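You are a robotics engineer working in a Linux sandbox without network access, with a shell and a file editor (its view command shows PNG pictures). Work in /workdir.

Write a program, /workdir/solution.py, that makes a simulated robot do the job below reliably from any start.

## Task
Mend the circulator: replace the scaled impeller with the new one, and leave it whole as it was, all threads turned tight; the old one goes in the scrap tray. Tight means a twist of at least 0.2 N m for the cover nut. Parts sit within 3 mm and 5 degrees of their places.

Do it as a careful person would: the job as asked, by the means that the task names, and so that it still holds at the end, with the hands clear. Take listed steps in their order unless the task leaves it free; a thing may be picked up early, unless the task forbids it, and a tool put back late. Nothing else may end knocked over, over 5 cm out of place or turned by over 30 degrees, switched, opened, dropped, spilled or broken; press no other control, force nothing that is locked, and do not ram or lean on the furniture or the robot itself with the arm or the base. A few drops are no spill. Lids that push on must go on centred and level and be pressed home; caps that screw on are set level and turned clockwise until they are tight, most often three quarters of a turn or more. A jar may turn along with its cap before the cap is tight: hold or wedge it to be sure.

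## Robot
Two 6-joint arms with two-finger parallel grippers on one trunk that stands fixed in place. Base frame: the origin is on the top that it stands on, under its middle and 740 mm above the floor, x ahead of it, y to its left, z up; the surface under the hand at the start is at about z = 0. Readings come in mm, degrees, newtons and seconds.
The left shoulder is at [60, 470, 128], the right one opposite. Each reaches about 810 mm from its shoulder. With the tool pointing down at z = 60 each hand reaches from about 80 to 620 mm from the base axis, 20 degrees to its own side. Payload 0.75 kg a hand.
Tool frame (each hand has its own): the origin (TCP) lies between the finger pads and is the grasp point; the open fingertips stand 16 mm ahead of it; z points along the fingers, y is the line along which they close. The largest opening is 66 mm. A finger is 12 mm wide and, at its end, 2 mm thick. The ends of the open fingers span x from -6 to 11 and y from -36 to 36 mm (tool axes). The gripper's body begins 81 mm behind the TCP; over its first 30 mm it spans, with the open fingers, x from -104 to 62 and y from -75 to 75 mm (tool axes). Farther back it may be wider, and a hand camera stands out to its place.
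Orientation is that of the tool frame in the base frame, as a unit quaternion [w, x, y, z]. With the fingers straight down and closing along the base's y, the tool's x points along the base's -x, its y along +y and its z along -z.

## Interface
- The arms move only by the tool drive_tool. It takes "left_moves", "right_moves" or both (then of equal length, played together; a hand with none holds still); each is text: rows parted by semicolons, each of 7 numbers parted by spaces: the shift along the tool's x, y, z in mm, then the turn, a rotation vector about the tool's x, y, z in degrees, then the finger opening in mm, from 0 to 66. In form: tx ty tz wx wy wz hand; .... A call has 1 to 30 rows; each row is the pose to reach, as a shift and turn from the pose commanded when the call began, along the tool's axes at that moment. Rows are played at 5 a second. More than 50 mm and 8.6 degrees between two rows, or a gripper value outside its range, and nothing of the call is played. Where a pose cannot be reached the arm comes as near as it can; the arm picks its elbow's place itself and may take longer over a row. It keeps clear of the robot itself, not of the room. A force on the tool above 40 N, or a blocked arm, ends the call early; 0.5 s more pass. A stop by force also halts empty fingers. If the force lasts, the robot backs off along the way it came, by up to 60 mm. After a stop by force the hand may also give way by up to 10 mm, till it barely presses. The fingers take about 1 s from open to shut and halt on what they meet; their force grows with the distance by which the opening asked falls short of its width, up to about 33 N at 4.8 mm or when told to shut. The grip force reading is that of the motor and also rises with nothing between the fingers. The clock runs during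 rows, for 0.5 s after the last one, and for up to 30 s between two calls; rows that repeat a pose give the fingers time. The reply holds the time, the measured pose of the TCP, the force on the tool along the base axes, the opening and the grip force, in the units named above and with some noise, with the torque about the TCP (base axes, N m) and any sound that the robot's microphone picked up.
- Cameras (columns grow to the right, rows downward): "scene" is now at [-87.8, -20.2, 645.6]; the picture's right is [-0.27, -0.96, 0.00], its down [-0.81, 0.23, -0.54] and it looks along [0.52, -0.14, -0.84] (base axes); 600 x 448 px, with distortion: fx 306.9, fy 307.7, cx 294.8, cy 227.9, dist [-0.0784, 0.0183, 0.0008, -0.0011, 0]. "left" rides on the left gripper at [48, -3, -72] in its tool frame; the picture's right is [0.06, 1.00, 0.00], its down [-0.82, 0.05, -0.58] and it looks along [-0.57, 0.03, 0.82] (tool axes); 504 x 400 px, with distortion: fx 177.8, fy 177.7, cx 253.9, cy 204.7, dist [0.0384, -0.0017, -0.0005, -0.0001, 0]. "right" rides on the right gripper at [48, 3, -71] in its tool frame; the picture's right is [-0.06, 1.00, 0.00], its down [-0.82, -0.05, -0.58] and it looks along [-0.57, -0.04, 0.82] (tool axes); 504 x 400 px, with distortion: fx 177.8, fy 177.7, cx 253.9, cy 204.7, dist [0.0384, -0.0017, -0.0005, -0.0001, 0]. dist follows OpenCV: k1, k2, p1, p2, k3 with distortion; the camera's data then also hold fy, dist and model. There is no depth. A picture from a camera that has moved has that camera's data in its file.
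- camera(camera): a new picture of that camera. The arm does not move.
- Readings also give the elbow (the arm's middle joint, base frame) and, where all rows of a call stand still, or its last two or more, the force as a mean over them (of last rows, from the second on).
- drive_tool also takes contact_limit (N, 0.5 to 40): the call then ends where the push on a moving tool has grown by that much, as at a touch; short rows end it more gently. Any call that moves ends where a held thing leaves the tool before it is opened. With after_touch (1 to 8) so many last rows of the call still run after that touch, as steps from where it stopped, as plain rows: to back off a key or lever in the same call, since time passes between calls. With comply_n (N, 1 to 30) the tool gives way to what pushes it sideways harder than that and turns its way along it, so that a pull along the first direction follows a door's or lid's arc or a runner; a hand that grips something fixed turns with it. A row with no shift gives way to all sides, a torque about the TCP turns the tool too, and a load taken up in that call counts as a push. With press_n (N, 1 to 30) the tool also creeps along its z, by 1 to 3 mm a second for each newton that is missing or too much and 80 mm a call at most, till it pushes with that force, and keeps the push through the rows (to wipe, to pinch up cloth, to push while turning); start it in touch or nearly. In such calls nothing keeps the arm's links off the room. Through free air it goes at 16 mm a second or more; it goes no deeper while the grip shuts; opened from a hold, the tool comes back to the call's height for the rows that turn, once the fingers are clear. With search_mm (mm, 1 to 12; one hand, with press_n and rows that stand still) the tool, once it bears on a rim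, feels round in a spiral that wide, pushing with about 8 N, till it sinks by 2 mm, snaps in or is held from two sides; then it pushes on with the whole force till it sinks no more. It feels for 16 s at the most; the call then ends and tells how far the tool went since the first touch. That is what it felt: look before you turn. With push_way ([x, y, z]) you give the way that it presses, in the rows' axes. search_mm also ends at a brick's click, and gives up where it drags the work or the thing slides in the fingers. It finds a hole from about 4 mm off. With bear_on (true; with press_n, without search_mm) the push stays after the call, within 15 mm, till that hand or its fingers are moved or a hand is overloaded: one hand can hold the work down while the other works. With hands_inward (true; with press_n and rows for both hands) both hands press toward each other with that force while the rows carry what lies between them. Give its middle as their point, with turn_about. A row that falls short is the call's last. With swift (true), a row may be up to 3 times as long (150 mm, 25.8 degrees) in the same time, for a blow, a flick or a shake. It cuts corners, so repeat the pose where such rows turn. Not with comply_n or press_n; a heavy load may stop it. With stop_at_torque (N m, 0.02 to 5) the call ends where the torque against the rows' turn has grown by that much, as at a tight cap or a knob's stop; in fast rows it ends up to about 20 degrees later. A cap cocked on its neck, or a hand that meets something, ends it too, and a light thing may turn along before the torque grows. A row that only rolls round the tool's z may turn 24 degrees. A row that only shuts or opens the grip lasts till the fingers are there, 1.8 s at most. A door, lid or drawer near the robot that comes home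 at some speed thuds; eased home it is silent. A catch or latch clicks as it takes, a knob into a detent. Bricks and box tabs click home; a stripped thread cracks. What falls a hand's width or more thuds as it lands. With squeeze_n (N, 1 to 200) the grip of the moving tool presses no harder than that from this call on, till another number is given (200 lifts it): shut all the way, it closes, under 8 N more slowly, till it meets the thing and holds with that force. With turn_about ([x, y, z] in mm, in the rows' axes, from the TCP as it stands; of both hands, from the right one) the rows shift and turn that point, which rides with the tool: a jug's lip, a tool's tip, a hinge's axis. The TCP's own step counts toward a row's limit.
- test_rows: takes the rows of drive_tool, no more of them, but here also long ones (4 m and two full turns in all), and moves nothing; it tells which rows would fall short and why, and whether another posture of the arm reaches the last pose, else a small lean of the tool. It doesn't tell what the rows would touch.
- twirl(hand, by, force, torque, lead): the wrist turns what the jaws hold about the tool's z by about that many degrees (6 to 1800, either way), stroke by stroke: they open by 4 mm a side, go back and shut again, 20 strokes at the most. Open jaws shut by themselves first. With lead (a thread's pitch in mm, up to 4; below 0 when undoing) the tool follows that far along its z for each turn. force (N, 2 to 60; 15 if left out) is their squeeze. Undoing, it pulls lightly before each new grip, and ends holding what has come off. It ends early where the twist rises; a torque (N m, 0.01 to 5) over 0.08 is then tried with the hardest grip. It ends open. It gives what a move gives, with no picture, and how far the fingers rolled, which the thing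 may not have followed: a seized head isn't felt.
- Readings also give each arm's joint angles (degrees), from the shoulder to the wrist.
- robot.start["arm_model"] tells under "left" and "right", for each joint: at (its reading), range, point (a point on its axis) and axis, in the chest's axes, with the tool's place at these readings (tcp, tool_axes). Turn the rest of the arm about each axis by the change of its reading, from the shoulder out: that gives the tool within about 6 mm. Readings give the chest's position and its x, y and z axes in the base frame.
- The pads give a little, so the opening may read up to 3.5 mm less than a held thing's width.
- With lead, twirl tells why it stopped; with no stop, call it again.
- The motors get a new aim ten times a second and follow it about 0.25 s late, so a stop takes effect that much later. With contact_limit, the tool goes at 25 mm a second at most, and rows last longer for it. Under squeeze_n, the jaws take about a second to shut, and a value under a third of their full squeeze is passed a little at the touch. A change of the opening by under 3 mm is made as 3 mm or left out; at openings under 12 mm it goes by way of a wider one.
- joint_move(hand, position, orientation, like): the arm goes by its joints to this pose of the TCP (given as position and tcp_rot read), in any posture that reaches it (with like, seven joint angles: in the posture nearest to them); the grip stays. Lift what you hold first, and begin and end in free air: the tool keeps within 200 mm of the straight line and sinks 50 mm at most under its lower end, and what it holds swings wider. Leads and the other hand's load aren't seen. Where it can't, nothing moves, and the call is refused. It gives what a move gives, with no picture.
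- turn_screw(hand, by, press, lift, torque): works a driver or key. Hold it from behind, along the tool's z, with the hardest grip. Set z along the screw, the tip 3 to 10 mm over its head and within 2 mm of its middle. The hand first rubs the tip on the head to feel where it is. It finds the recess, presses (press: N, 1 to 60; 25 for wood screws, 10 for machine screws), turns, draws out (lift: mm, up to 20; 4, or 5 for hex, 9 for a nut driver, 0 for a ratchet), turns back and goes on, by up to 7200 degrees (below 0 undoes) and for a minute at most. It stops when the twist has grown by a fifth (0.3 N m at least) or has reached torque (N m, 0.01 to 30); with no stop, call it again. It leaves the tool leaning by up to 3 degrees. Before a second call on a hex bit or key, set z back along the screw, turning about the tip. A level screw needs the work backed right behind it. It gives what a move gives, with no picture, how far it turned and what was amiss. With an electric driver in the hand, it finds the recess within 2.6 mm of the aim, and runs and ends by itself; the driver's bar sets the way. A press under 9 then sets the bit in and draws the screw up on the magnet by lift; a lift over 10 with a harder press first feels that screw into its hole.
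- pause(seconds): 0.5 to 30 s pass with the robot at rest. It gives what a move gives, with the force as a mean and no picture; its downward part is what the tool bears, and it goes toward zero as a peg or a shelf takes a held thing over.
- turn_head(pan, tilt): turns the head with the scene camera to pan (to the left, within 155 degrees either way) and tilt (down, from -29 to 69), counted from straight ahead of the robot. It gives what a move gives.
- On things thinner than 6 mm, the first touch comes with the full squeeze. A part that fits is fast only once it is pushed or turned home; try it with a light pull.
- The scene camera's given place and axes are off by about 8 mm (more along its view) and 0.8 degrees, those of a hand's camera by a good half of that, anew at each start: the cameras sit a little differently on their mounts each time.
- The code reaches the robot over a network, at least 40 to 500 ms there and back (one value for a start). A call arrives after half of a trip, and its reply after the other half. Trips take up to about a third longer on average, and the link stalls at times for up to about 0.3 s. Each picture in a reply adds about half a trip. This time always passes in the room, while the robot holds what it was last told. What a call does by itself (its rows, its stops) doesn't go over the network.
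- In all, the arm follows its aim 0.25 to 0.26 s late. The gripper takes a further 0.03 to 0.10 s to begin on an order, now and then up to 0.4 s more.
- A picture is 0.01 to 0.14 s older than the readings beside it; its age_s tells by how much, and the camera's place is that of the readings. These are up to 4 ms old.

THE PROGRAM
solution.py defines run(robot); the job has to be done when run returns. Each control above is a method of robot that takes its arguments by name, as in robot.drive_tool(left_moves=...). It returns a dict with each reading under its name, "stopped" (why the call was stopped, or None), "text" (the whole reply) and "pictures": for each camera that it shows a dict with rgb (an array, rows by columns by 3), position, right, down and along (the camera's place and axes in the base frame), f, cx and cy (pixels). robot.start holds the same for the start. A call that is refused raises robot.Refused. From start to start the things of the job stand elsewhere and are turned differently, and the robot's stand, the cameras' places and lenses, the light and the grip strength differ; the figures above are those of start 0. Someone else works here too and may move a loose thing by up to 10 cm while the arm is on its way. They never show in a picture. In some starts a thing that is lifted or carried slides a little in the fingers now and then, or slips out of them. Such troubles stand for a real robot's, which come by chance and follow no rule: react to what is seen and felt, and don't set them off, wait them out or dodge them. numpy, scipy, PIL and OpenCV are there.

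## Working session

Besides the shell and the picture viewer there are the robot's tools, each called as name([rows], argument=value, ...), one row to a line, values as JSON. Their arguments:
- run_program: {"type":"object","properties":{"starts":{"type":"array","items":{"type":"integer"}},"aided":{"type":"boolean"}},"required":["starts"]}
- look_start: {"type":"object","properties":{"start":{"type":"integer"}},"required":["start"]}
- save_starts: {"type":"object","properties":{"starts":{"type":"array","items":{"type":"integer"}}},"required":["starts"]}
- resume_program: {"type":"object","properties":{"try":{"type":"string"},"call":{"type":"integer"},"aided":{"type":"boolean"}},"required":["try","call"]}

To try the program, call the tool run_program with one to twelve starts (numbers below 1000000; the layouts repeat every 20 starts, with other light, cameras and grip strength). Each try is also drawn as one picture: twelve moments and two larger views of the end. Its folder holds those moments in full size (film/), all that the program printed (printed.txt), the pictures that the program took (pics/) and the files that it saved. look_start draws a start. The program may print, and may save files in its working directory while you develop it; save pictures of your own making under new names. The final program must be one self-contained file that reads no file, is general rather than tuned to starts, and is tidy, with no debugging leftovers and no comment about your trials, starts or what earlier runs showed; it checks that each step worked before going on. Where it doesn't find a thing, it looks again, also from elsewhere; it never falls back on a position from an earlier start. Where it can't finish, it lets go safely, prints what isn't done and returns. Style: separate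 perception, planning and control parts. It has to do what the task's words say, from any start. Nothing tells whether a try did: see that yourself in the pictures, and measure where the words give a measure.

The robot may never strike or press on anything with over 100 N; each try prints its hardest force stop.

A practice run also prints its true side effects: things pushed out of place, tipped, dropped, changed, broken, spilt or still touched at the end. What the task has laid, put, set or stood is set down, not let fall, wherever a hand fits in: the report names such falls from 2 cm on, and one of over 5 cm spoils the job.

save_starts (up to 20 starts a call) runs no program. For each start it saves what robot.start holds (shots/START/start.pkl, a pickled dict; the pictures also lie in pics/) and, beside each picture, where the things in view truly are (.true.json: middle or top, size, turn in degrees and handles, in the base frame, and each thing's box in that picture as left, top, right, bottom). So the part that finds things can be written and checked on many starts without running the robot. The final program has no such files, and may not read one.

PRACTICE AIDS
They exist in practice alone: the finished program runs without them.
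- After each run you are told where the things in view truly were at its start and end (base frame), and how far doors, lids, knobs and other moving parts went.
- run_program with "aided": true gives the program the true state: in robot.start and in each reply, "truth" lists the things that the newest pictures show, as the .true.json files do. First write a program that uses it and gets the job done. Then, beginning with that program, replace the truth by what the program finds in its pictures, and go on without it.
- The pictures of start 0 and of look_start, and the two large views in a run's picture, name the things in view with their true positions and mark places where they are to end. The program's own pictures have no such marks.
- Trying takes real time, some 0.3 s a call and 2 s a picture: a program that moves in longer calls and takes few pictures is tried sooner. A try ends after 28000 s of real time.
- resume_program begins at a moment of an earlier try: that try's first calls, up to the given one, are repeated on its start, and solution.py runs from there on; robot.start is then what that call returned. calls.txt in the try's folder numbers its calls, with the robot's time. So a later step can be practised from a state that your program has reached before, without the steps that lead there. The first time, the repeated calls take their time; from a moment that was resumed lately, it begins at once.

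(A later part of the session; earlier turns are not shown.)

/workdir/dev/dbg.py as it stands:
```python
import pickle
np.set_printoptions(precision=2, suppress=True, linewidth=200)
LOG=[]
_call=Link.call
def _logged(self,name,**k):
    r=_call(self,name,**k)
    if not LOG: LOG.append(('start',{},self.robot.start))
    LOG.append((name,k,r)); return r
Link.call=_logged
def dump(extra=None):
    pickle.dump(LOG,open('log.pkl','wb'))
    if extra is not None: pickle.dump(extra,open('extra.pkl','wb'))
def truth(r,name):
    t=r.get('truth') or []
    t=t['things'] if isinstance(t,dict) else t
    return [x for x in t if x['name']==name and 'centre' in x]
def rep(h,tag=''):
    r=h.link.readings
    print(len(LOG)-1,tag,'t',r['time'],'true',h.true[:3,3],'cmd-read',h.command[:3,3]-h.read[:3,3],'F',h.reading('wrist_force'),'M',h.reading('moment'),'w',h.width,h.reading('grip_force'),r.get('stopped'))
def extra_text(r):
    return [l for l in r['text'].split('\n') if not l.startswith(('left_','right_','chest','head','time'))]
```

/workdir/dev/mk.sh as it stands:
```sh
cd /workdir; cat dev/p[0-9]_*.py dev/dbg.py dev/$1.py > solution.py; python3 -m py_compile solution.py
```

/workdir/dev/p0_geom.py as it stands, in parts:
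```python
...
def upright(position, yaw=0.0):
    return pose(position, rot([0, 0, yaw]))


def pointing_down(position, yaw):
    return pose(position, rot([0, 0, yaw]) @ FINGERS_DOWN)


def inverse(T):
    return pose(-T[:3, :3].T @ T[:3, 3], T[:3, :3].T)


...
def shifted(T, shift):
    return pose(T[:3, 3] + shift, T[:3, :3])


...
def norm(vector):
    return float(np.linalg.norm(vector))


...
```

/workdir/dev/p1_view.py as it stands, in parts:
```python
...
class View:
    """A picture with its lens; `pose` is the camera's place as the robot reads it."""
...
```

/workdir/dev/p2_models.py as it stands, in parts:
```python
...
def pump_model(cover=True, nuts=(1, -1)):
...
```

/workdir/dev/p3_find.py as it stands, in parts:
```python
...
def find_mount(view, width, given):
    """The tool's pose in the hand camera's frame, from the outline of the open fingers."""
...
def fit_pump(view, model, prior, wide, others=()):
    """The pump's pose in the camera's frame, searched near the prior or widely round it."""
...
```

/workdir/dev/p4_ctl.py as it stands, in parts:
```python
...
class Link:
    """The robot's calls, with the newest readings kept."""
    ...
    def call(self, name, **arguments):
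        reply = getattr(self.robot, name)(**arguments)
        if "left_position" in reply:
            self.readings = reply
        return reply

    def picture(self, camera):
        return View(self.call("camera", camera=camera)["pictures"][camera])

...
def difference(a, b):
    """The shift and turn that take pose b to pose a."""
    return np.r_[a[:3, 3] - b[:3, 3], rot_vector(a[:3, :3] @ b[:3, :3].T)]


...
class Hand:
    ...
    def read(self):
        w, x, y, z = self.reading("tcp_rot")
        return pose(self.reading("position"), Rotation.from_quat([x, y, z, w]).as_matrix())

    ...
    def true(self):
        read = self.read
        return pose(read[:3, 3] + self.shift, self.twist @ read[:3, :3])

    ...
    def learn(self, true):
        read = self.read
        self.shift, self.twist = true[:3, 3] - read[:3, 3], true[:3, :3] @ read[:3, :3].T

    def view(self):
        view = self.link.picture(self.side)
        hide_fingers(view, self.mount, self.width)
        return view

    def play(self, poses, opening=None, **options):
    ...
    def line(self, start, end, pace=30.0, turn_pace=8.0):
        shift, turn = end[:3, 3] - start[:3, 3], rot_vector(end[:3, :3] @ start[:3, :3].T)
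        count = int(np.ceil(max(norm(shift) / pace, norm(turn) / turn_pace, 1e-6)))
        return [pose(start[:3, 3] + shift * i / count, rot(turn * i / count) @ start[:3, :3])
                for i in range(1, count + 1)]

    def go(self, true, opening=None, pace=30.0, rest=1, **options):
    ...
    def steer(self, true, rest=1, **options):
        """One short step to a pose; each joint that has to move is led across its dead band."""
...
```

```bash
cd /workdir; for s in 0 5 10; do cat runs/005_start$s/printed.txt | cut -c1-420; echo ------; done; cat dev/mont.py dev/zoom.py dev/joint.py
```

```text
look 0.84 [-0.75 -5.94  1.04 -0.94 -2.22  3.2 ] [([270.0, 156.0, 122.0], -90.0, 0), ([270.0, 44.0, 122.0], -90.0, 0)]
[[-0.2, 2.2, -4.9], [1.3, 1.0, 0.3], [-1.1, 0.1, 0.6], [0.6, -1.9, 0.4], [0.1, 1.5, -0.6], [1.4, -0.3, 1.3], [1.5, -0.4, 1.2]] [-0.09 -0.07  0.01] band [0.71 1.54 0.7  0.23 0.35 0.78]
[[3.1, 0.9, -1.2], [-1.3, -0.7, 2.0], [-2.6, -0.1, -1.3], [-0.3, -0.3, -0.6], [0.2, -0.8, -0.8], [-0.5, -0.3, -0.9], [0.5, 0.6, -0.2]] [ 0.02 -0.07  0.02] band [0.57 1.   0.4  0.2  0.25 0.3 ]
[[-2.4, -0.6, 1.8], [1.7, -0.2, -0.1], [0.7, 0.1, 1.3], [-0.5, -0.1, -0.1], [-0.3, 0.1, -0.5], [1.2, 0.2, -0.0], [0.8, -0.1, -0.1]] [ 0.02 -0.07  0.02] band [0.53 1.14 0.57 0.2  0.38 0.85]
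[[-1.2, -2.4, -1.4], [1.3, 1.7, 1.6], [2.6, 1.1, 0.5], [-0.4, -0.1, 0.1], [-1.7, -0.8, 0.2], [0.3, 1.1, -0.0], [0.4, 0.0, -0.0]] [ 0.13 -0.07  0.25] band [0.56 1.24 0.8  0.2  0.41 0.43]
[[0.7, 3.4, -0.8], [1.1, -0.3, -0.9], [-0.3, 0.3, 2.7], [-0.1, -1.0, -0.3], [-0.9, -0.7, -0.5], [0.4, -0.1, -1.0]] [ 0.03 -0.19 -0.1 ] band [0.75 0.95 0.56 0.2  0.15 0.72]
look 0.85 [ 0.33  0.69 -0.37  0.07 -0.01 -0.22] [([270.0, 156.0, 122.0], -90.0, 0), ([270.0, 44.0, 122.0], -90.0, 0)]
[[-1.0, 1.1, 0.1], [0.6, -1.0, 0.5], [0.7, -0.8, 0.3], [-0.2, 0.1, 0.7]] [ 0.07  0.06 -0.11] band [0.75 0.97 0.57 0.25 0.17 0.72]
[[-0.1, 0.1, -0.3]] [0.18 0.18 0.24] band [0.75 1.15 0.4  0.25 0.15 0.51]
[[-0.1, -0.0, -0.8]] [-0.15 -0.06 -0.11] band [0.75 1.1  0.62 0.25 0.45 0.35]
look 0.8 [-0.28 -0.08 -0.34  0.17  0.16 -0.22] [([270.0, 156.0, 122.0], -90.0, 0), ([270.0, 44.0, 122.0], -90.0, 0)]
[[0.2, 0.0, -0.4]] [-0.32 -0.22  0.11] band [0.75 1.1  0.62 0.25 0.45 0.35]
50  t 53.9 true [269.79 155.97 135.43] cmd-read [-1.58  0.24 -4.45] F [0.9, -0.5, 4.4] M [0.15, 0.05, -0.11] w 39.9 0.1 None
51  t 94.4 true [270.59 154.47 150.23] cmd-read [ -2.38   1.74 -19.25] F [-1.8, 1.1, 0.1] M [-0.07, -0.1, -0.01] w 0.0 26.1 the grip shut on nothing
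['fingers rolled: -8.0', 'strokes: 1', 'stopped: the grip shut on nothing'] ['stopped', 'text', 'time', 'chest position', 'chest axes', 'head pan, tilt', 'fingers rolled', 'strokes', 'truth', 'pictures'] [55.3  6.7 96.7  0.8 79.7 57.2]
look 0.82 [ 0.14  0.08  0.22 -0.13 -0.14  0.14] [([270.0, 156.0, 122.0], -81.0, 0), ([270.0, 44.0, 122.0], -90.0, 0)]
53  t 96.7 true [270.64 154.65 150.35] cmd-read [ -2.28   1.64 -19.15] F [-1.3, 1.3, 1.3] M [-0.08, -0.07, -0.03] w 0.0 25.9 the jaws are shut, and hold nothing
['fingers rolled: 0.0', 'strokes: 0', 'stopped: the jaws are shut, and hold nothing'] ['stopped', 'text', 'time', 'chest position', 'chest axes', 'head pan, tilt', 'fingers rolled', 'strokes', 'truth', 'pictures'] [55.3  6.7 96.7  0.8 79.7 57.2]
look 0.81 [ 0.05 -0.05 -0.04  0.01  0.02  0.  ] [([270.0, 156.0, 122.0], -81.0, 0), ([270.0, 44.0, 122.0], -90.0, 0)]
55  t 98.9 true [270.68 154.6  150.11] cmd-read [ -2.28   1.64 -18.95] F [0.3, 0.9, 1.5] M [-0.05, -0.07, -0.01] w 0.0 26.0 the jaws are shut, and hold nothing
['fingers rolled: 0.0', 'strokes: 0', 'stopped: the jaws are shut, and hold nothing'] ['stopped', 'text', 'time', 'chest position', 'chest axes', 'head pan, tilt', 'fingers rolled', 'strokes', 'truth', 'pictures'] [55.3  6.8 96.7  0.8 79.7 57.2]
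look 0.82 [-0.03  0.03  0.07 -0.1   0.01  0.  ] [([270.0, 156.0, 122.0], -81.0, 0), ([270.0, 44.0, 122.0], -90.0, 0)]
57  t 101.2 true [270.65 154.64 150.07] cmd-read [ -2.28   1.64 -18.85] F [-1.3, 0.4, 0.4] M [-0.01, -0.06, 0.01] w 0.0 25.7 the jaws are shut, and hold nothing
['fingers rolled: 0.0', 'strokes: 0', 'stopped: the jaws are shut, and hold nothing'] ['stopped', 'text', 'time', 'chest position', 'chest axes', 'head pan, tilt', 'fingers rolled', 'strokes', 'truth', 'pictures'] [55.3  6.8 96.7  0.8 79.7 57.2]
look 0.82 [-0.    0.02 -0.04  0.03  0.04 -0.01] [([270.0, 156.0, 122.0], -81.0, 0), ([270.0, 44.0, 122.0], -90.0, 0)]
------
look 0.86 [-0.58 -2.87  2.61 -1.35 -0.96 -0.97] [([220.0, 56.0, 122.0], -90.0, 0), ([220.0, -56.0, 122.0], -90.0, 0)]
[[0.5, -0.9, 1.2], [-1.6, 0.1, -0.5], [-1.8, -0.5, -0.6], [-0.5, 1.0, -0.0], [0.6, -0.1, 1.1], [-0.1, 0.5, -0.3], [-0.3, 0.6, 0.2]] [ 0.09 -0.07  0.28] band [0.48 1.61 1.02 0.2  0.15 0.54]
[[0.5, -1.9, 5.8], [1.3, 0.6, -1.7], [0.1, -0.8, -1.8], [1.6, 0.3, 1.4], [0.7, 1.5, -0.3], [0.4, -0.8, 0.4], [-0.1, -0.2, 0.6]] [-0.14 -0.07  0.05] band [0.51 1.43 0.59 0.33 0.18 0.41]
[[-3.4, -0.6, 5.1], [1.8, 1.1, 3.7], [2.2, 1.3, -1.7], [-1.3, -2.1, 4.6], [-0.1, -0.0, 2.7], [-0.7, -0.4, -2.0], [-1.0, -0.3, -0.6]] [ 0.1   0.15 -0.18] band [0.62 1.23 0.59 0.26 0.15 0.57]
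[[-3.4, -3.3, 4.7], [3.3, 2.8, -0.0], [1.5, -0.6, 0.2], [0.1, 0.3, 1.0], [-0.2, 1.1, 1.1], [-0.5, 0.2, -0.2], [-0.3, -0.3, -0.4]] [-0.02 -0.08 -0.18] band [0.61 1.2  0.48 0.39 0.29 0.3 ]
[[0.1, 0.8, 7.7], [-1.8, -0.1, -0.0], [-0.0, -0.1, -0.6]] [ 0.32 -0.31 -0.17] band [0.62 1.55 1.04 0.21 0.28 0.73]
look 0.82 [-0.16  0.05 -0.19  0.15 -0.06 -0.13] [([220.0, 56.0, 122.0], -90.0, 0), ([220.0, -56.0, 122.0], -90.0, 0)]
[[0.0, -0.6, 1.6], [0.5, 0.4, 1.0], [-0.2, 0.0, -1.4], [-0.5, 0.0, -0.4]] [ 0.06 -0.02 -0.05] band [0.59 1.37 0.95 0.2  0.18 0.62]
[[-0.2, 0.1, -0.7]] [-0.06 -0.13  0.06] band [0.65 1.28 1.2  0.2  0.45 0.62]
[[-0.4, -0.3, -0.6]] [-0.06 -0.02  0.06] band [0.65 1.29 1.2  0.2  0.45 0.71]
look 0.83 [ 0.08 -0.07 -0.44  0.01  0.13 -0.13] [([220.0, 56.0, 122.0], -90.0, 0), ([220.0, -56.0, 122.0], -90.0, 0)]
[[-0.4, -0.2, -0.2]] [-0.07 -0.15  0.19] band [0.65 1.29 1.2  0.2  0.45 0.71]
47  t 57.4 true [220.44  56.21 135.18] cmd-read [-3.37 -0.94  0.05] F [0.6, -0.8, 3.0] M [0.04, 0.15, -0.05] w 40.0 0.0 None
48  t 84.2 true [219.74  56.61 134.58] cmd-read [-2.67 -1.34  0.65] F [-1.7, 2.1, -0.4] M [-0.13, -0.14, -0.05] w 24.0 33.1 the arm has no room for the strokes
['fingers rolled: -63.0', 'strokes: 4', 'stopped: the arm has no room for the strokes'] ['stopped', 'text', 'time', 'chest position', 'chest axes', 'head pan, tilt', 'fingers rolled', 'strokes', 'truth', 'pictures'] [ 68.3  18.8  82.8   0.7  80.1 175.1]
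look 0.8 [-0.06 -0.03 -0.41  0.11 -0.43  0.34] [([220.0, 56.0, 122.0], -29.0, 0), ([220.0, -56.0, 122.0], -90.0, 0)]
50  t 107.5 true [219.78  56.58 134.47] cmd-read [-2.77 -1.34  0.35] F [0.0, -1.7, 0.7] M [0.24, -0.2, -0.03] w 24.0 32.8 the arm has no room for the strokes
['fingers rolled: -3.0', 'strokes: 3', 'stopped: the arm has no room for the strokes'] ['stopped', 'text', 'time', 'chest position', 'chest axes', 'head pan, tilt', 'fingers rolled', 'strokes', 'truth', 'pictures'] [ 68.   18.8  82.8   1.4  80.2 175. ]
look 0.81 [ 0.08  0.05 -0.05 -0.02 -0.1  -0.03] [([220.0, 56.0, 122.0], -28.0, 0), ([220.0, -56.0, 122.0], -90.0, 0)]
52  t 169.3 true [221.06  58.43 123.02] cmd-read [-3.97 -3.14 11.75] F [-0.2, 1.8, 2.0] M [0.09, 0.12, -0.14] w 65.8 0.0 None
['fingers rolled: -3.0', 'strokes: 3'] ['stopped', 'text', 'time', 'chest position', 'chest axes', 'head pan, tilt', 'fingers rolled', 'strokes', 'truth', 'pictures'] [ 67.5  19.7  83.7   2.   79.3 175.2]
look 0.76 [-0.08 -0.38  0.1   0.22  0.08  0.05] [([220.0, 56.0, 122.0], -29.0, 0), ([220.0, -56.0, 122.0], -90.0, 0)]
54  t 253.0 true [220.68  58.35 109.12] cmd-read [-3.67 -3.44 25.75] F [-0.7, 0.8, 0.8] M [-0.01, -0.07, -0.14] w 65.5 0.0 None
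['fingers rolled: -2.0', 'strokes: 3'] ['stopped', 'text', 'time', 'chest position', 'chest axes', 'head pan, tilt', 'fingers rolled', 'strokes', 'truth', 'pictures'] [ 67.3  20.5  85.3   2.6  77.3 175. ]
look 0.77 [-0.25  0.37  0.12  0.12  0.11  0.04] [([220.0, 56.0, 122.0], -29.0, 0), ([220.0, -56.0, 122.0], -90.0, 0)]
------
look 0.86 [ 0.62  0.73  0.76  0.64 -0.79  2.84] [([220.0, -44.0, 122.0], -90.0, 0), ([220.0, -156.0, 122.0], -90.0, 0)]
[[-0.3, -0.1, -3.1], [-0.8, -0.0, 0.4], [-0.6, 0.8, -0.5], [-1.1, -0.6, -0.8], [-0.1, 0.7, -0.2], [0.3, 0.6, 0.1], [0.7, 0.3, 0.2]] [ 0.17 -0.24 -0.21] band [0.46 1.13 0.98 0.31 0.23 0.56]
[[3.2, 1.1, 2.2], [-0.3, -0.9, -1.2], [-1.5, -1.0, -2.2], [-0.4, 1.1, 0.5], [-0.3, 1.9, 0.6], [-0.3, -0.7, 0.2], [1.1, 0.8, 0.6]] [ 0.29 -0.24 -0.09] band [0.67 0.73 0.47 0.2  0.15 0.33]
[[-1.3, 2.2, 0.1], [-0.5, -1.8, 4.2], [-0.7, -0.9, 2.1], [0.5, 0.5, -0.7], [0.5, -0.3, -0.6], [0.7, 0.3, 1.3], [-0.2, 0.2, 0.4]] [ 0.16 -0.01  0.14] band [0.75 1.14 0.73 0.39 0.29 0.4 ]
[[-0.4, -2.6, 3.1], [1.0, 1.4, -2.4], [-0.0, 1.5, -0.7], [-0.6, 1.4, 0.7], [-0.0, -0.6, 0.1], [0.3, 0.5, 0.6], [0.5, -0.2, 0.2]] [ 0.05 -0.01 -0.21] band [0.65 0.99 0.65 0.21 0.15 0.41]
[[1.2, -1.7, -1.2], [-0.7, 0.1, -0.5], [-0.5, 0.2, 1.3], [-0.5, 0.1, 1.2], [-0.7, -0.6, -0.6], [-0.4, -0.2, -0.3]] [-0.07  0.21  0.14] band [0.64 1.21 0.67 0.2  0.27 0.51]
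look 0.84 [-0.12 -0.34 -0.24  0.    0.2   0.25] [([220.0, -44.0, 122.0], -90.0, 0), ([220.0, -156.0, 122.0], -90.0, 0)]
[[0.0, -0.4, 0.3]] [-0.07 -0.1  -0.11] band [0.67 1.16 0.67 0.26 0.2  0.67]
[[0.3, -0.1, -0.6]] [-0.07 -0.1  -0.  ] band [0.67 1.22 0.72 0.38 0.3  0.71]
[[-0.1, -0.3, 0.3]] [-0.07 -0.1  -0.  ] band [0.67 1.18 0.72 0.5  0.24 0.71]
look 0.82 [ 0.16  0.2  -0.17 -0.07 -0.    0.16] [([220.0, -44.0, 122.0], -90.0, 0), ([220.0, -156.0, 122.0], -90.0, 0)]
[[-0.3, -0.5, 0.5]] [-0.   -0.09 -0.16] band [0.67 1.18 0.72 0.5  0.24 0.71]
47  t 57.1 true [ 220.26 -155.51  134.55] cmd-read [-1.56 -0.3  -2.78] F [0.4, 0.4, 4.0] M [-0.13, 0.02, -0.06] w 40.0 0.1 None
48  t 136.6 true [ 221.76 -156.81  130.75] cmd-read [-3.06  1.    1.02] F [0.3, -0.3, 0.4] M [0.07, -0.1, -0.07] w 65.8 0.0 None
['fingers rolled: -192.0', 'strokes: 5'] ['stopped', 'text', 'time', 'chest position', 'chest axes', 'head pan, tilt', 'fingers rolled', 'strokes', 'truth', 'pictures'] [  62.8    3.4  104.9   -0.2   74.6 -175. ]
look 0.83 [-0.15  0.31  0.59 -0.67  0.11 -0.23] [([220.0, -44.0, 122.0], -90.0, 0), ([220.0, -156.0, 123.0], 104.0, 0)]
50  t 224.9 true [ 219.2  -151.91  147.74] cmd-read [ -0.66  -3.6  -15.38] F [-1.2, -0.5, 1.6] M [0.05, -0.08, -0.02] w 0.0 24.8 the grip shut on nothing
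['fingers rolled: -178.0', 'strokes: 4', 'stopped: the grip shut on nothing'] ['stopped', 'text', 'time', 'chest position', 'chest axes', 'head pan, tilt', 'fingers rolled', 'strokes', 'truth', 'pictures'] [  63.6    2.9  102.3   -0.3   77.5 -116.3]
look 0.79 [-0.31 -0.38 -0.29  0.29 -0.14  0.06] [([220.0, -44.0, 122.0], -90.0, 0), ([220.0, -156.0, 123.0], -73.0, 0)]
52  t 227.7 true [ 218.99 -152.29  147.45] cmd-read [ -0.76  -3.6  -15.38] F [-1.0, 0.2, 1.9] M [0.06, -0.08, -0.03] w 0.0 24.7 the jaws are shut, and hold nothing
['fingers rolled: 0.0', 'strokes: 0', 'stopped: the jaws are shut, and hold nothing'] ['stopped', 'text', 'time', 'chest position', 'chest axes', 'head pan, tilt', 'fingers rolled', 'strokes', 'truth', 'pictures'] [  63.6    2.9  102.3   -0.3   77.5 -116.3]
look 0.78 [-0.07 -0.02 -0.05 -0.02 -0.02  0.02] [([220.0, -44.0, 122.0], -90.0, 0), ([220.0, -156.0, 123.0], -73.0, 0)]
54  t 230.4 true [ 218.92 -152.3   147.39] cmd-read [ -0.76  -3.6  -15.38] F [-1.0, 1.3, 1.4] M [0.06, -0.11, -0.05] w 0.0 24.7 the jaws are shut, and hold nothing
['fingers rolled: 0.0', 'strokes: 0', 'stopped: the jaws are shut, and hold nothing'] ['stopped', 'text', 'time', 'chest position', 'chest axes', 'head pan, tilt', 'fingers rolled', 'strokes', 'truth', 'pictures'] [  63.5    2.9  102.3   -0.3   77.6 -116.3]
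look 0.78 [ 0.03 -0.06  0.    0.01  0.02 -0.02] [([220.0, -44.0, 122.0], -90.0, 0), ([220.0, -156.0, 123.0], -73.0, 0)]
------
import cv2,numpy as np,sys,glob,os
def mont(files,out,cols=3,s=1.2,crop=None,labels=None):
    ims=[]
    for k,f in enumerate(files):
        im=cv2.imread(f) if isinstance(f,str) else f
        if crop: im=im[crop[1]:crop[3],crop[0]:crop[2]]
        im=cv2.resize(im,None,fx=s,fy=s,interpolation=cv2.INTER_CUBIC)
        lab=labels[k] if labels else (os.path.basename(f)[:-4] if isinstance(f,str) else '')
        cv2.putText(im,str(lab),(3,14),0,0.5,(0,255,255),1)
        ims.append(im)
    H=max(i.shape[0] for i in ims);W=max(i.shape[1] for i in ims)
    ims=[np.pad(i,((0,H-i.shape[0]),(0,W-i.shape[1]),(0,0))) for i in ims]
    while len(ims)%cols: ims.append(ims[0]*0)
    cv2.imwrite(out,np.vstack([np.hstack(ims[i:i+cols]) for i in range(0,len(ims),cols)]))
if __name__=='__main__':
    mont(sys.argv[4:],sys.argv[1],int(sys.argv[2]),float(sys.argv[3]))
import cv2,numpy as np
def zoom(im,box,s=6,gamma=0.75,grid=10,flip=False):
    if isinstance(im,str): im=cv2.imread(im)
    x0,y0,x1,y1=box
    c=im[y0:y1,x0:x1]
    c=(255*(c/255.)**gamma).astype(np.uint8)
    c=cv2.resize(c,None,fx=s,fy=s,interpolation=cv2.INTER_CUBIC)
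    if grid:
        for x in range((x0//grid+1)*grid,x1,grid):
            X=int((x-x0+.5)*s); cv2.line(c,(X,0),(X,6),(0,0,255),1); cv2.putText(c,str(x),(X-12,16),0,0.35,(0,0,255),1)
        for y in range((y0//grid+1)*grid,y1,grid):
            Y=int((y-y0+.5)*s); cv2.line(c,(0,Y),(6,Y),(0,0,255),1); cv2.putText(c,str(y),(7,Y+4),0,0.35,(0,0,255),1)
    return c
from scipy.optimize import least_squares
def joint(views,Ts,make,d,free,reaches,pivot=(0,0,100),verbose=True,others=None):
    d=dict(d); Ts=list(Ts); pivot=np.array(pivot,float)
    for reach in reaches:
        m=make(d); ms=[]
        for k in free:
            e=dict(d); e[k]+=0.001; ms.append(make(e))
        n=len(free); N=n+6*len(views); H=np.zeros((N,N)); b=np.zeros(N); tot=0;hit=0; stats={}
        for j,(v,T) in enumerate(zip(views,Ts)):
            eye=inverse(T)[:3,3]
            P,Tn,lab=m.edges(eye); seen=apply(T,P)
            keep=~m.blocks(eye,P)&v.shows(v.project(seen))&(seen[:,2]>15)
            px,nr=edge_pixels(v,T,P[keep],Tn[keep]); off,w=edge_offsets(v,px,nr,reach); seen=seen[keep]
            slope=np.stack([((v.project(seen+0.01*e)-px)*nr).sum(1)/0.01 for e in np.eye(3)],1)
            about=apply(T,pivot)
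            J=np.zeros((keep.sum(),n+6))
            J[:,n:]=np.c_[slope,np.radians(np.cross(seen-about,slope))]
            for a,mm in enumerate(ms):
                Q=mm.edges(eye)[0]
                if Q.shape==P.shape: J[:,a]=((((Q-P)[keep]/0.001)@T[:3,:3].T)*slope).sum(1)
            w=w/(1+(off/(0.35*reach))**2)
            idx=np.r_[np.arange(n),n+6*j+np.arange(6)]
            H[np.ix_(idx,idx)]+=J.T@(w[:,None]*J); b[idx]+=J.T@(w*off); tot+=len(w); hit+=((w>0)&(abs(off)<.9)).sum()
            for l in set(lab[keep]):
                s=lab[keep]==l; q=stats.setdefault(l,[0,0]); q[0]+=s.sum(); q[1]+=((w>0)&(abs(off)<.9))[s].sum()
        H+=np.eye(N)*0.3
        x=np.linalg.solve(H,b)*1.3
        for a,k in enumerate(free): d[k]+=x[a]
        for j in range(len(Ts)):
            s=x[n+6*j:n+6*j+6]; Ts[j]=shifted(turned(Ts[j],s[3:],apply(Ts[j],pivot)),s[:3])
    if verbose:
        print(round(hit/tot,3),{k:round(float(d[k]),2) for k in free}); print({k:round(q[1]/q[0],2) for k,q in stats.items()})
    return d,Ts
```

View /workdir/start0/pics/000_scene.png

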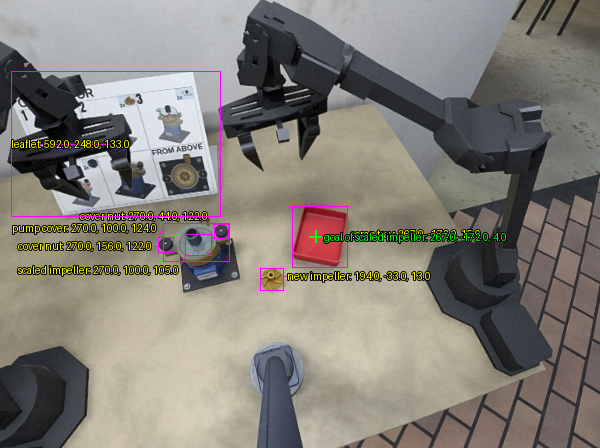

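```bash
cd /workdir; cat >> dev/p4_ctl.py <<'EOF'
    def grip(self, opening, **options):
        return self.play([self.command], opening, **options)

    def roll(self, angle, pace=23.5, **options):
        """Turns the hand about its own axis; a positive angle is clockwise from above."""
        count = int(np.ceil(abs(angle) / pace))
        poses = [self.command @ upright((0, 0, 0), angle * i / count) for i in range(1, count + 1)]
        return self.play(poses + poses[-1:], **options)

    def nudge(self, shift, pace=10.0, rest=1, **options):
        poses = self.line(self.command, shifted(self.command, shift), pace)
        return self.play(poses + poses[-1:] * rest, **options)


EOF
python3 - <<'EOF'
s=open('/workdir/dev/p4_ctl.py').read()
s=s.replace("        return reply\n\n\n    def grip","        return reply\n\n    def grip")
open('/workdir/dev/p4_ctl.py','w').write(s)
EOF
cat > dev/e5.py <<'EOF'
def run(robot):
    link=Link(robot); H={s:Hand(link,s) for s in ('left','right')}; out=[]
    try:
        c=truth(robot.start,'pump cover')[0]['centre']; W=upright((c[0],c[1],0)); m=pump_model()
        for s,h in H.items():
            f=find_mount(View(robot.start['pictures'][s]),h.width,h.mount); h.mount=f.T
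        home=lambda s:pointing_down((280,330 if s=='left' else -330,330),0)
        for s,h in H.items(): h.go(home(s))
        s='left' if c[1]>=0 else 'right'; h=H[s]; sg=1 if s=='left' else -1
        def nuts(): return [(x['centre'],x['yaw'],x['tilt']) for x in truth(LOG[-1][2],'cover nut')]
        def look(wide=False,m=m):
            v=h.view(); f=fit_pump(v,m,inverse(h.camera)@W,wide); o=h.true
            if f.score>0.5: h.learn(W@inverse(f.T)@h.mount)
            print('look',round(f.score,2),difference(h.true,o),nuts())
        def settle(T,n=7,stop=True):
            for i in range(n):
                d=difference(T,h.true)
                if stop and norm(d[:2])<0.7 and abs(d[2])<1.2 and norm(d[3:5])<.7: break
                h.steer(T)
        p=np.array([c[0],c[1]+sg*35,205.]); h.go(pointing_down(p,0)); look(True)
        N=np.array([c[0],c[1]+sg*56,0.]); Y=-100
        h.go(pointing_down(N+(0,0,165),0),38); settle(pointing_down(N+(0,0,160),0)); look()
        h.roll(-Y); settle(pointing_down(N+(0,0,160),Y)); look()
        for z in (152,143,135):
            h.steer(pointing_down(N+(0,0,z),Y)); settle(pointing_down(N+(0,0,z),Y))
        look(); settle(pointing_down(N+(0,0,135),Y)); rep(h); print(h.angles)
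        for k in range(14):
            h.grip(0); rep(h,'shut'); z0=h.true[2,3]
            r=h.roll(-200); rep(h,'rolled'); print(extra_text(r),h.angles,nuts())
            z0=h.true[2,3]
            r=h.nudge((0,0,10),5,rest=2); rep(h,'pull'); print(extra_text(r),nuts())
            if h.true[2,3]-z0>6:
                break
            h.nudge((0,0,-10+0.55)); h.grip(36); rep(h,'open'); h.roll(200); rep(h,'back'); print(nuts())
            settle(pointing_down(N+(0,0,135+.55*(k+1)),Y),3)
        look(m=pump_model(nuts=(-sg,)))
        for k in range(3):
            r=h.nudge((0,0,8),4,rest=2); rep(h,'up'); print(extra_text(r),nuts())
        look(m=pump_model(nuts=(-sg,)))
    finally: dump(out)
EOF
sh dev/mk.sh e5
```

```text
(no output)
```

run_program(starts=[0,10], aided=true)

```text
start 0: the program ran to its end; ended at 177 s after 133 calls; force stops 0; side effects: mend nut is still touched; picture: runs/006_start0/film.png
truly, at the start (base frame, mm): new impeller middle [194.0, -33.0, 13.0], turned 66.0 degrees; pump cover middle [270.0, 100.0, 124.0], turned -90.0 degrees; cover nut middle [270.0, 156.0, 122.0], turned -90.0 degrees; cover nut middle [270.0, 44.0, 122.0], turned -90.0 degrees; scaled impeller middle [270.0, 100.0, 105.0], turned -90.0 degrees; scrap tray top [267.0, -172.0, 4.0], turned 152.0 degrees; scrap tray middle [267.0, -172.0, 15.0], turned 152.0 degrees; leaflet middle [592.0, 248.0, 133.0], turned -96.0 degrees
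truly, at the end (base frame, mm): new impeller middle [194.0, -33.0, 13.0], turned 66.0 degrees; pump cover middle [270.0, 100.0, 124.0], turned -90.0 degrees; cover nut middle [270.0, 156.0, 159.0], turned 150.0 degrees; cover nut middle [270.0, 44.0, 122.0], turned -90.0 degrees; scaled impeller middle [270.0, 100.0, 105.0], turned -90.0 degrees; scrap tray top [267.0, -172.0, 4.0], turned 152.0 degrees; leaflet middle [592.0, 248.0, 133.0], turned -96.0 degrees; scrap tray middle [267.0, -172.0, 15.0], turned 152.0 degrees
ut the tool's z of: [320.0, -20.0]"] [ 54.8   5.8  99.7   1.5  76.  151.2] [([270.0, 156.0, 128.0], -50.0, 0), ([270.0, 44.0, 122.0], -90.0, 0)]
119 pull t 160.4 true [269.97 157.03 144.93] cmd-read [2.67 1.49 0.43] F [-3.4, 4.3, -4.3] M [-0.16, -0.06, -0.06] w 24.8 33.0 None
["left joints allow a turn about the tool's z of: [320.0, -20.0]"] [([270.0, 157.0, 132.0], -50.0, 1), ([270.0, 44.0, 122.0], -90.0, 0)]
121 open t 162.3 true [272.27 156.03 140.33] cmd-read [ 0.37  2.49 -4.42] F [-1.2, -1.1, 2.6] M [0.11, 0.08, -0.03] w 35.7 0.0 None
122 back t 164.9 true [273.07 157.13 139.53] cmd-read [-0.43  1.39 -3.62] F [-2.0, 0.9, 1.7] M [-0.07, -0.06, 0.11] w 35.7 0.1 None
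[([270.0, 156.0, 128.0], -50.0, 0), ([270.0, 44.0, 122.0], -90.0, 0)]
126 shut t 168.8 true [270.17 155.53 142.73] cmd-read [0.05 1.28 3.65] F [4.8, -6.7, 0.2] M [-0.02, 0.08, -0.07] w 24.6 32.7 None
127 rolled t 171.3 true [269.97 157.53 143.53] cmd-read [ 0.25 -0.72  2.85] F [3.0, -3.2, 1.1] M [0.04, 0.14, -0.08] w 24.4 32.9 None
["left joints allow a turn about the tool's z of: [320.0, -20.0]"] [ 54.7   5.4  99.7   1.8  76.2 151. ] [([270.0, 156.0, 129.0], 150.0, 1), ([270.0, 44.0, 122.0], -90.0, 0)]
128 pull t 172.7 true [269.47 157.93 150.43] cmd-read [ 0.75 -1.12  5.95] F [0.5, 0.0, -5.1] M [-0.15, -0.01, -0.1] w 24.4 33.8 None
["left joints allow a turn about the tool's z of: [320.0, -20.0]"] [([270.0, 157.0, 136.0], 150.0, 1), ([270.0, 44.0, 122.0], -90.0, 0)]
look 0.8 [ 0.12 -0.59  0.08 -0.24 -0.16  0.29] [([270.0, 157.0, 136.0], 150.0, 1), ([270.0, 44.0, 122.0], -90.0, 0)]
130 up t 174.2 true [269.39 157.64 157.21] cmd-read [ 0.95 -1.42  7.25] F [0.3, -0.6, -4.8] M [-0.14, -0.04, -0.03] w 24.4 32.7 None
["left joints allow a turn about the tool's z of: [320.0, -20.0]"] [([270.0, 157.0, 142.0], 150.0, 1), ([270.0, 44.0, 122.0], -90.0, 0)]
131 up t 175.6 true [269.59 157.64 165.41] cmd-read [ 0.75 -1.42  7.05] F [0.8, -1.0, -4.9] M [-0.13, -0.03, -0.09] w 24.4 32.9 None
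["left joints allow a turn about the tool's z of: [320.0, -20.0]"] [([270.0, 157.0, 150.0], 150.0, 1), ([270.0, 44.0, 122.0], -90.0, 0)]
132 up t 176.9 true [269.89 156.94 173.81] cmd-read [ 0.45 -0.72  6.65] F [1.8, -0.8, -4.9] M [-0.16, 0.0, -0.09] w 24.4 33.2 None
["left joints allow a turn about the tool's z of: [320.0, -20.0]"] [([270.0, 156.0, 159.0], 150.0, 1), ([270.0, 44.0, 122.0], -90.0, 0)]
look 0.79 [ 0.39  0.41 -0.08 -0.    0.14 -0.22] [([270.0, 156.0, 159.0], 150.0, 1), ([270.0, 44.0, 122.0], -90.0, 0)]

start 10: the program ran to its end; ended at 169 s after 109 calls; force stops 0; side effects: mend nut is still touched; picture: runs/006_start10/film.png
truly, at the start (base frame, mm): new impeller middle [238.0, -224.0, 13.0], turned 73.0 degrees; pump cover middle [220.0, -100.0, 124.0], turned -90.0 degrees; cover nut middle [220.0, -44.0, 122.0], turned -90.0 degrees; cover nut middle [220.0, -156.0, 122.0], turned -90.0 degrees; scaled impeller middle [220.0, -100.0, 105.0], turned -90.0 degrees; scrap tray top [88.0, -233.0, 4.0], turned 5.0 degrees; scrap tray middle [88.0, -233.0, 15.0], turned 5.0 degrees
truly, at the end (base frame, mm): new impeller middle [238.0, -224.0, 13.0], turned 73.0 degrees; pump cover middle [220.0, -100.0, 124.0], turned -90.0 degrees; cover nut middle [220.0, -44.0, 122.0], turned -90.0 degrees; cover nut middle [221.0, -154.0, 155.0], turned -53.0 degrees; scaled impeller middle [220.0, -100.0, 105.0], turned -90.0 degrees; scrap tray top [88.0, -233.0, 4.0], turned 5.0 degrees; scrap tray middle [88.0, -233.0, 15.0], turned 5.0 degrees; leaflet middle [563.0, 90.0, 133.0], turned -89.0 degrees
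  1.2 105.7   0.8  73.4 -34.3] [([220.0, -44.0, 122.0], -90.0, 0), ([220.0, -156.0, 128.0], 108.0, 0)]
95 pull t 149.5 true [ 219.37 -155.19  140.62] cmd-read [-1.64  1.74 13.93] F [-0.1, -1.5, -18.7] M [0.49, -0.17, -0.13] w 24.5 33.2 None
["right joints allow a turn about the tool's z of: [210.0, -140.0]"] [([220.0, -44.0, 122.0], -90.0, 0), ([220.0, -156.0, 128.0], 108.0, 0)]
97 open t 151.8 true [ 219.77 -154.79  140.92] cmd-read [-2.04  1.34  4.18] F [3.8, 6.9, -0.2] M [-0.13, 0.05, -0.13] w 35.5 0.1 None
98 back t 154.5 true [ 219.27 -153.99  141.42] cmd-read [-1.54  0.54  3.68] F [2.7, 5.5, -0.2] M [-0.07, 0.04, 0.06] w 35.5 0.0 None
[([220.0, -44.0, 122.0], -90.0, 0), ([220.0, -156.0, 128.0], 108.0, 0)]
102 shut t 159.2 true [ 219.57 -154.99  140.12] cmd-read [1.34 1.89 0.67] F [-1.5, -3.2, 1.5] M [0.1, -0.01, 0.1] w 24.8 33.4 None
103 rolled t 161.9 true [ 219.57 -155.99  140.22] cmd-read [1.34 2.89 0.57] F [-3.5, -7.1, -0.7] M [-0.05, 0.08, -0.08] w 24.8 33.3 None
["right joints allow a turn about the tool's z of: [210.0, -140.0]"] [ 62.4   1.3 105.6   1.1  73.6 -34.6] [([220.0, -44.0, 122.0], -90.0, 0), ([220.0, -156.0, 128.0], -53.0, 0)]
104 pull t 163.4 true [ 219.87 -155.59  146.82] cmd-read [1.04 2.49 3.97] F [-3.0, -4.0, -4.1] M [0.11, -0.01, -0.07] w 24.8 32.9 None
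["right joints allow a turn about the tool's z of: [210.0, -140.0]"] [([220.0, -44.0, 122.0], -90.0, 0), ([220.0, -155.0, 134.0], -53.0, 0)]
look 0.79 [ 0.53 -1.18 -0.49  0.76  0.4   0.1 ] [([220.0, -44.0, 122.0], -90.0, 0), ([220.0, -155.0, 134.0], -53.0, 0)]
106 up t 165.4 true [ 220.8  -155.97  152.53] cmd-read [0.64 1.69 5.77] F [-0.8, -1.4, -5.2] M [0.12, -0.04, -0.06] w 24.8 33.1 None
["right joints allow a turn about the tool's z of: [210.0, -140.0]"] [([220.0, -44.0, 122.0], -90.0, 0), ([221.0, -155.0, 140.0], -53.0, 0)]
107 up t 166.9 true [ 220.9  -156.07  158.73] cmd-read [0.54 1.79 7.57] F [0.2, 1.2, -4.5] M [0.08, 0.0, -0.05] w 24.8 32.4 None
["right joints allow a turn about the tool's z of: [210.0, -140.0]"] [([220.0, -44.0, 122.0], -90.0, 0), ([221.0, -155.0, 147.0], -53.0, 1)]
108 up t 168.5 true [ 221.   -155.57  166.43] cmd-read [0.44 1.29 7.87] F [-0.5, 1.0, -4.7] M [0.15, 0.02, -0.07] w 24.8 32.8 None
["right joints allow a turn about the tool's z of: [210.0, -140.0]"] [([220.0, -44.0, 122.0], -90.0, 0), ([221.0, -154.0, 155.0], -53.0, 0)]
look 0.75 [-0.08 -0.14  0.47 -0.04 -0.07 -0.18] [([220.0, -44.0, 122.0], -90.0, 0), ([221.0, -154.0, 155.0], -53.0, 0)]
```

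```bash
cd /workdir; grep -v "joints allow" runs/006_start0/printed.txt | cut -c1-150 | grep -E "pull|shut|rolled" ; grep -E "joints allow" runs/006_start0/printed.txt | sed 's/.*\]"\]//' | cut -c1-110 | awk 'NR%2==1'; grep -E "pull" runs/006_start10/printed.txt | cut -c1-150;  grep -E "joints allow" runs/006_start10/printed.txt | sed 's/.*\]"\]//' | cut -c1-130 | awk 'NR%2==1'
```

```text
35 shut t 40.4 true [270.27 156.63 134.03] cmd-read [-0.08  2.55  2.83] F [3.9, -8.1, 0.0] M [0.13, 0.17, 0.01] w 24.1 32.7 None
36 rolled t 43.0 true [270.17 156.33 134.53] cmd-read [0.02 2.85 2.33] F [2.5, -7.2, 0.2] M [0.27, -0.32, -0.19] w 24.4 32.8 None
37 pull t 44.4 true [270.17 156.33 134.73] cmd-read [ 0.02  2.85 12.13] F [-0.6, -1.5, -21.1] M [-0.39, -0.35, -0.15] w 24.4 32.5 None
43 shut t 51.7 true [269.67 155.23 135.23] cmd-read [-0.04  2.66  3.17] F [5.8, -8.8, -0.2] M [0.23, -0.07, 0.08] w 24.8 33.2 None
44 rolled t 54.3 true [269.87 157.83 135.63] cmd-read [-0.24  0.06  2.77] F [3.6, -5.5, -0.4] M [0.24, -0.26, -0.17] w 24.8 33.3 None
45 pull t 55.6 true [269.77 157.93 135.73] cmd-read [-0.14 -0.04 12.67] F [0.4, -1.1, -21.8] M [-0.26, -0.24, -0.13] w 24.8 32.9 None
51 shut t 63.0 true [269.87 155.83 136.73] cmd-read [-0.92 -3.26  1.34] F [-3.1, 5.8, -0.6] M [-0.19, -0.04, 0.16] w 24.6 33.0 None
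52 rolled t 65.5 true [269.87 157.03 137.23] cmd-read [-0.92 -4.46  0.84] F [-1.2, 1.9, 2.1] M [0.15, -0.21, -0.13] w 24.6 33.4 None
53 pull t 66.9 true [269.87 157.03 137.33] cmd-read [-0.92 -4.46 10.74] F [-1.9, 5.8, -19.7] M [-0.25, -0.23, -0.04] w 24.6 32.9 None
59 shut t 74.3 true [269.97 156.83 135.83] cmd-read [ 1.92 -0.79  0.34] F [-3.6, 7.3, 0.7] M [-0.17, 0.15, -0.14] w 24.4 32.8 None
60 rolled t 76.8 true [269.97 155.73 136.43] cmd-read [ 1.92  0.31 -0.26] F [-1.3, 1.8, 0.5] M [-0.02, 0.02, -0.11] w 24.4 33.2 None
61 pull t 78.2 true [269.87 155.73 136.53] cmd-read [2.02 0.31 9.64] F [-2.8, 2.8, -16.6] M [-0.4, -0.16, -0.08] w 24.1 32.8 None
65 shut t 83.8 true [270.17 156.33 136.63] cmd-read [ 1.72 -0.29  0.09] F [-2.8, 2.4, 0.6] M [-0.05, -0.07, 0.1] w 24.8 32.8 None
66 rolled t 86.4 true [270.17 156.13 137.03] cmd-read [ 1.72 -0.09 -0.31] F [-2.7, 2.9, 0.2] M [-0.17, 0.03, -0.15] w 24.8 33.9 None
67 pull t 87.8 true [270.07 156.03 137.33] cmd-read [1.82 0.01 9.39] F [-1.6, 2.3, -17.5] M [-0.33, -0.17, -0.12] w 24.8 33.3 None
74 shut t 96.1 true [269.97 156.73 136.43] cmd-read [0.8  1.92 1.88] F [3.5, -4.3, 0.1] M [0.11, -0.01, -0.06] w 24.1 32.7 None
75 rolled t 98.6 true [269.97 155.93 137.03] cmd-read [0.8  2.72 1.28] F [3.3, -7.2, -0.3] M [0.17, -0.15, -0.14] w 24.4 32.9 None
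76 pull t 100.0 true [269.97 155.93 137.13] cmd-read [ 0.8   2.72 11.18] F [-1.7, -1.8, -19.3] M [-0.36, -0.37, -0.11] w 24.4 32.4 None
82 shut t 107.7 true [269.67 155.93 137.33] cmd-read [-1.46 -0.64 -1.55] F [0.5, 1.3, 1.5] M [-0.05, -0.02, -0.05] w 24.4 33.8 None
83 rolled t 110.3 true [269.87 157.03 138.03] cmd-read [-1.66 -1.74 -2.25] F [0.7, 0.5, 4.0] M [0.15, -0.15, -0.14] w 24.4 33.2 None
84 pull t 111.7 true [269.87 156.93 138.13] cmd-read [-1.66 -1.64  7.65] F [-1.7, 5.6, -13.8] M [-0.19, -0.3, -0.14] w 24.4 32.9 None
91 shut t 120.2 true [269.77 155.93 139.03] cmd-read [-1.94 -2.26 -0.65] F [-0.5, 3.1, 0.7] M [0.05, 0.08, -0.07] w 24.8 33.1 None
92 rolled t 122.8 true [269.87 156.83 139.33] cmd-read [-2.04 -3.16 -0.95] F [-3.7, 8.7, -0.7] M [-0.11, -0.06, -0.15] w 24.8 32.9 None
93 pull t 124.1 true [269.87 156.73 139.53] cmd-read [-2.04 -3.06  8.85] F [-2.7, 6.3, -14.7] M [-0.24, -0.25, -0.13] w 24.8 33.3 None
99 shut t 131.7 true [270.07 156.63 140.23] cmd-read [ 1.38  0.09 -3.35] F [-0.8, -0.1, 2.9] M [0.04, 0.08, -0.03] w 24.4 32.6 None
100 rolled t 134.2 true [270.17 156.13 140.43] cmd-read [ 1.28  0.59 -3.55] F [-1.9, 1.9, 4.4] M [-0.12, -0.39, -0.13] w 24.1 33.5 None
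101 pull t 135.6 true [270.17 156.03 140.53] cmd-read [1.28 0.69 6.35] F [-3.2, 3.8, -12.4] M [-0.28, -0.36, -0.06] w 24.1 33.1 None
108 shut t 144.0 true [269.57 154.73 140.53] cmd-read [1.66 1.29 3.69] F [2.9, -6.8, 0.5] M [0.05, 0.13, -0.08] w 24.6 32.8 None
109 rolled t 146.6 true [269.57 157.93 140.93] cmd-read [ 1.66 -1.91  3.29] F [2.4, -3.7, 2.8] M [0.41, -0.09, -0.15] w 24.6 32.5 None
110 pull t 147.9 true [269.57 158.03 141.13] cmd-read [ 1.66 -2.01 13.09] F [-1.2, 3.5, -22.1] M [-0.21, -0.18, -0.07] w 24.4 33.0 None
117 shut t 156.3 true [269.87 156.33 140.93] cmd-read [ 2.77  2.19 -5.57] F [-0.3, -0.7, 4.1] M [0.12, -0.01, 0.0] w 24.8 33.5 None
118 rolled t 159.1 true [270.37 156.43 141.33] cmd-read [ 2.27  2.09 -5.97] F [-1.8, 0.3, 6.6] M [0.02, -0.03, -0.09] w 24.8 33.0 None
119 pull t 160.4 true [269.97 157.03 144.93] cmd-read [2.67 1.49 0.43] F [-3.4, 4.3, -4.3] M [-0.16, -0.06, -0.06] w 24.8 33.0 None
126 shut t 168.8 true [270.17 155.53 142.73] cmd-read [0.05 1.28 3.65] F [4.8, -6.7, 0.2] M [-0.02, 0.08, -0.07] w 24.6 32.7 None
127 rolled t 171.3 true [269.97 157.53 143.53] cmd-read [ 0.25 -0.72  2.85] F [3.0, -3.2, 1.1] M [0.04, 0.14, -0.08] w 24.4 32.9 None
128 pull t 172.7 true [269.47 157.93 150.43] cmd-read [ 0.75 -1.12  5.95] F [0.5, 0.0, -5.1] M [-0.15, -0.01, -0.1] w 24.4 33.8 None
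 [ 54.8   5.9 100.8   1.9  74.3 150.7] [([270.0, 156.0, 123.0], 110.0, 0), ([270.0, 44.0, 122.0], -90.0, 0)]
 [ 54.8   5.8 100.7   1.5  74.9 150.5] [([270.0, 156.0, 123.0], -49.0, 0), ([270.0, 44.0, 122.0], -90.0, 0)]
 [ 54.9   6.2 100.    1.5  75.8 150.8] [([270.0, 156.0, 124.0], 151.0, 0), ([270.0, 44.0, 122.0], -90.0, 0)]
 [ 54.9   6.4  99.9   1.6  75.6 151.2] [([270.0, 156.0, 124.0], -9.0, 0), ([270.0, 44.0, 122.0], -90.0, 0)]
 [ 54.8   6.5  99.6   1.7  76.1 151. ] [([270.0, 156.0, 125.0], -170.0, 0), ([270.0, 44.0, 122.0], -90.0, 0)]
 [ 54.9   6.  100.3   1.5  75.1 151.1] [([270.0, 156.0, 125.0], 30.0, 0), ([270.0, 44.0, 122.0], -90.0, 0)]
 [ 55.    6.  100.1   1.2  75.6 151.5] [([270.0, 156.0, 126.0], -131.0, 0), ([270.0, 44.0, 122.0], -90.0, 0)]
 [ 55.    6.2  99.5   1.3  76.5 151.6] [([270.0, 156.0, 126.0], 69.0, 0), ([270.0, 44.0, 122.0], -90.0, 0)]
 [ 54.7   5.9  99.7   1.8  75.9 151. ] [([270.0, 156.0, 127.0], -92.0, 0), ([270.0, 44.0, 122.0], -90.0, 0)]
 [ 54.8   5.6 100.    1.5  76.1 151.4] [([270.0, 156.0, 128.0], 109.0, 0), ([270.0, 44.0, 122.0], -90.0, 0)]
 [ 54.8   5.8  99.7   1.5  76.  151.2] [([270.0, 156.0, 128.0], -50.0, 0), ([270.0, 44.0, 122.0], -90.0, 0)]
 [ 54.7   5.4  99.7   1.8  76.2 151. ] [([270.0, 156.0, 129.0], 150.0, 1), ([270.0, 44.0, 122.0], -90.0, 0)]
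 [([270.0, 157.0, 142.0], 150.0, 1), ([270.0, 44.0, 122.0], -90.0, 0)]
 [([270.0, 156.0, 159.0], 150.0, 1), ([270.0, 44.0, 122.0], -90.0, 0)]
23 pull t 32.2 true [ 219.27 -155.99  135.62] cmd-read [ 2.15 -1.01 12.68] F [-2.5, 1.3, -22.5] M [0.39, -0.29, -0.11] w 24.2 32.9 None
30 pull t 43.9 true [ 219.27 -155.09  136.02] cmd-read [-2.14 -0.87 11.68] F [0.6, 2.3, -22.4] M [0.53, -0.13, -0.14] w 24.8 32.8 None
39 pull t 58.3 true [ 219.17 -155.99  136.32] cmd-read [-2.45  0.78 11.33] F [0.7, 0.1, -19.7] M [0.47, -0.12, 0.01] w 24.5 33.1 None
48 pull t 72.7 true [ 219.37 -155.59  136.82] cmd-read [-1.61 -1.35 13.13] F [1.2, 2.1, -20.9] M [0.57, -0.22, -0.1] w 24.5 33.5 None
54 pull t 84.1 true [ 219.27 -155.19  137.72] cmd-read [-1.51 -1.75 12.78] F [1.1, 1.2, -21.3] M [0.53, -0.19, -0.11] w 24.8 32.9 None
63 pull t 98.0 true [ 219.67 -156.19  138.82] cmd-read [-0.88  2.27 10.22] F [-2.2, -3.7, -16.1] M [0.38, -0.04, -0.08] w 24.2 33.0 None
72 pull t 112.1 true [ 219.57 -156.79  138.42] cmd-read [ 1.04  0.33 12.69] F [-1.3, -0.3, -22.3] M [0.43, -0.26, -0.04] w 24.2 32.7 None
80 pull t 125.1 true [ 219.27 -155.69  139.92] cmd-read [-1.27  2.88 10.18] F [-1.6, -4.3, -16.9] M [0.41, -0.13, -0.08] w 24.8 32.9 None
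88 pull t 137.9 true [ 219.37 -155.69  140.32] cmd-read [ 1.11 -2.07 10.75] F [-1.1, 1.7, -21.7] M [0.5, -0.18, -0.04] w 24.2 33.3 None
95 pull t 149.5 true [ 219.37 -155.19  140.62] cmd-read [-1.64  1.74 13.93] F [-0.1, -1.5, -18.7] M [0.49, -0.17, -0.13] w 24.5 33.2 None
104 pull t 163.4 true [ 219.87 -155.59  146.82] cmd-read [1.04 2.49 3.97] F [-3.0, -4.0, -4.1] M [0.11, -0.01, -0.07] w 24.8 32.9 None
 [ 62.4   1.5 106.5   1.1  72.4 -35.3] [([220.0, -44.0, 122.0], -90.0, 0), ([220.0, -156.0, 123.0], 112.0, 0)]
 [ 62.5   1.4 106.4   1.   72.4 -34.6] [([220.0, -44.0, 122.0], -90.0, 0), ([220.0, -156.0, 123.0], -48.0, 0)]
 [ 62.4   1.4 106.4   1.1  72.5 -34.2] [([220.0, -44.0, 122.0], -90.0, 0), ([220.0, -156.0, 124.0], 150.0, 0)]
 [ 62.5   1.4 106.3   0.9  72.6 -34.2] [([220.0, -44.0, 122.0], -90.0, 0), ([220.0, -156.0, 124.0], -10.0, 0)]
 [ 62.6   1.3 106.3   0.8  72.5 -34.1] [([220.0, -44.0, 122.0], -90.0, 0), ([220.0, -156.0, 125.0], -169.0, 0)]
 [ 62.6   1.3 106.    0.5  73.2 -34.7] [([220.0, -44.0, 122.0], -90.0, 0), ([220.0, -156.0, 125.0], 29.0, 0)]
 [ 62.2   1.2 106.3   1.2  73.  -35. ] [([220.0, -44.0, 122.0], -90.0, 0), ([220.0, -156.0, 126.0], -130.0, 0)]
 [ 62.8   1.3 105.8   0.3  73.3 -34.7] [([220.0, -44.0, 122.0], -90.0, 0), ([220.0, -156.0, 126.0], 70.0, 0)]
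 [ 62.5   1.1 106.    1.   73.1 -34.9] [([220.0, -44.0, 122.0], -90.0, 0), ([220.0, -156.0, 127.0], -91.0, 0)]
 [ 62.6   1.2 105.7   0.8  73.4 -34.3] [([220.0, -44.0, 122.0], -90.0, 0), ([220.0, -156.0, 128.0], 108.0, 0)]
 [ 62.4   1.3 105.6   1.1  73.6 -34.6] [([220.0, -44.0, 122.0], -90.0, 0), ([220.0, -156.0, 128.0], -53.0, 0)]
 [([220.0, -44.0, 122.0], -90.0, 0), ([221.0, -155.0, 140.0], -53.0, 0)]
 [([220.0, -44.0, 122.0], -90.0, 0), ([221.0, -154.0, 155.0], -53.0, 0)]
```

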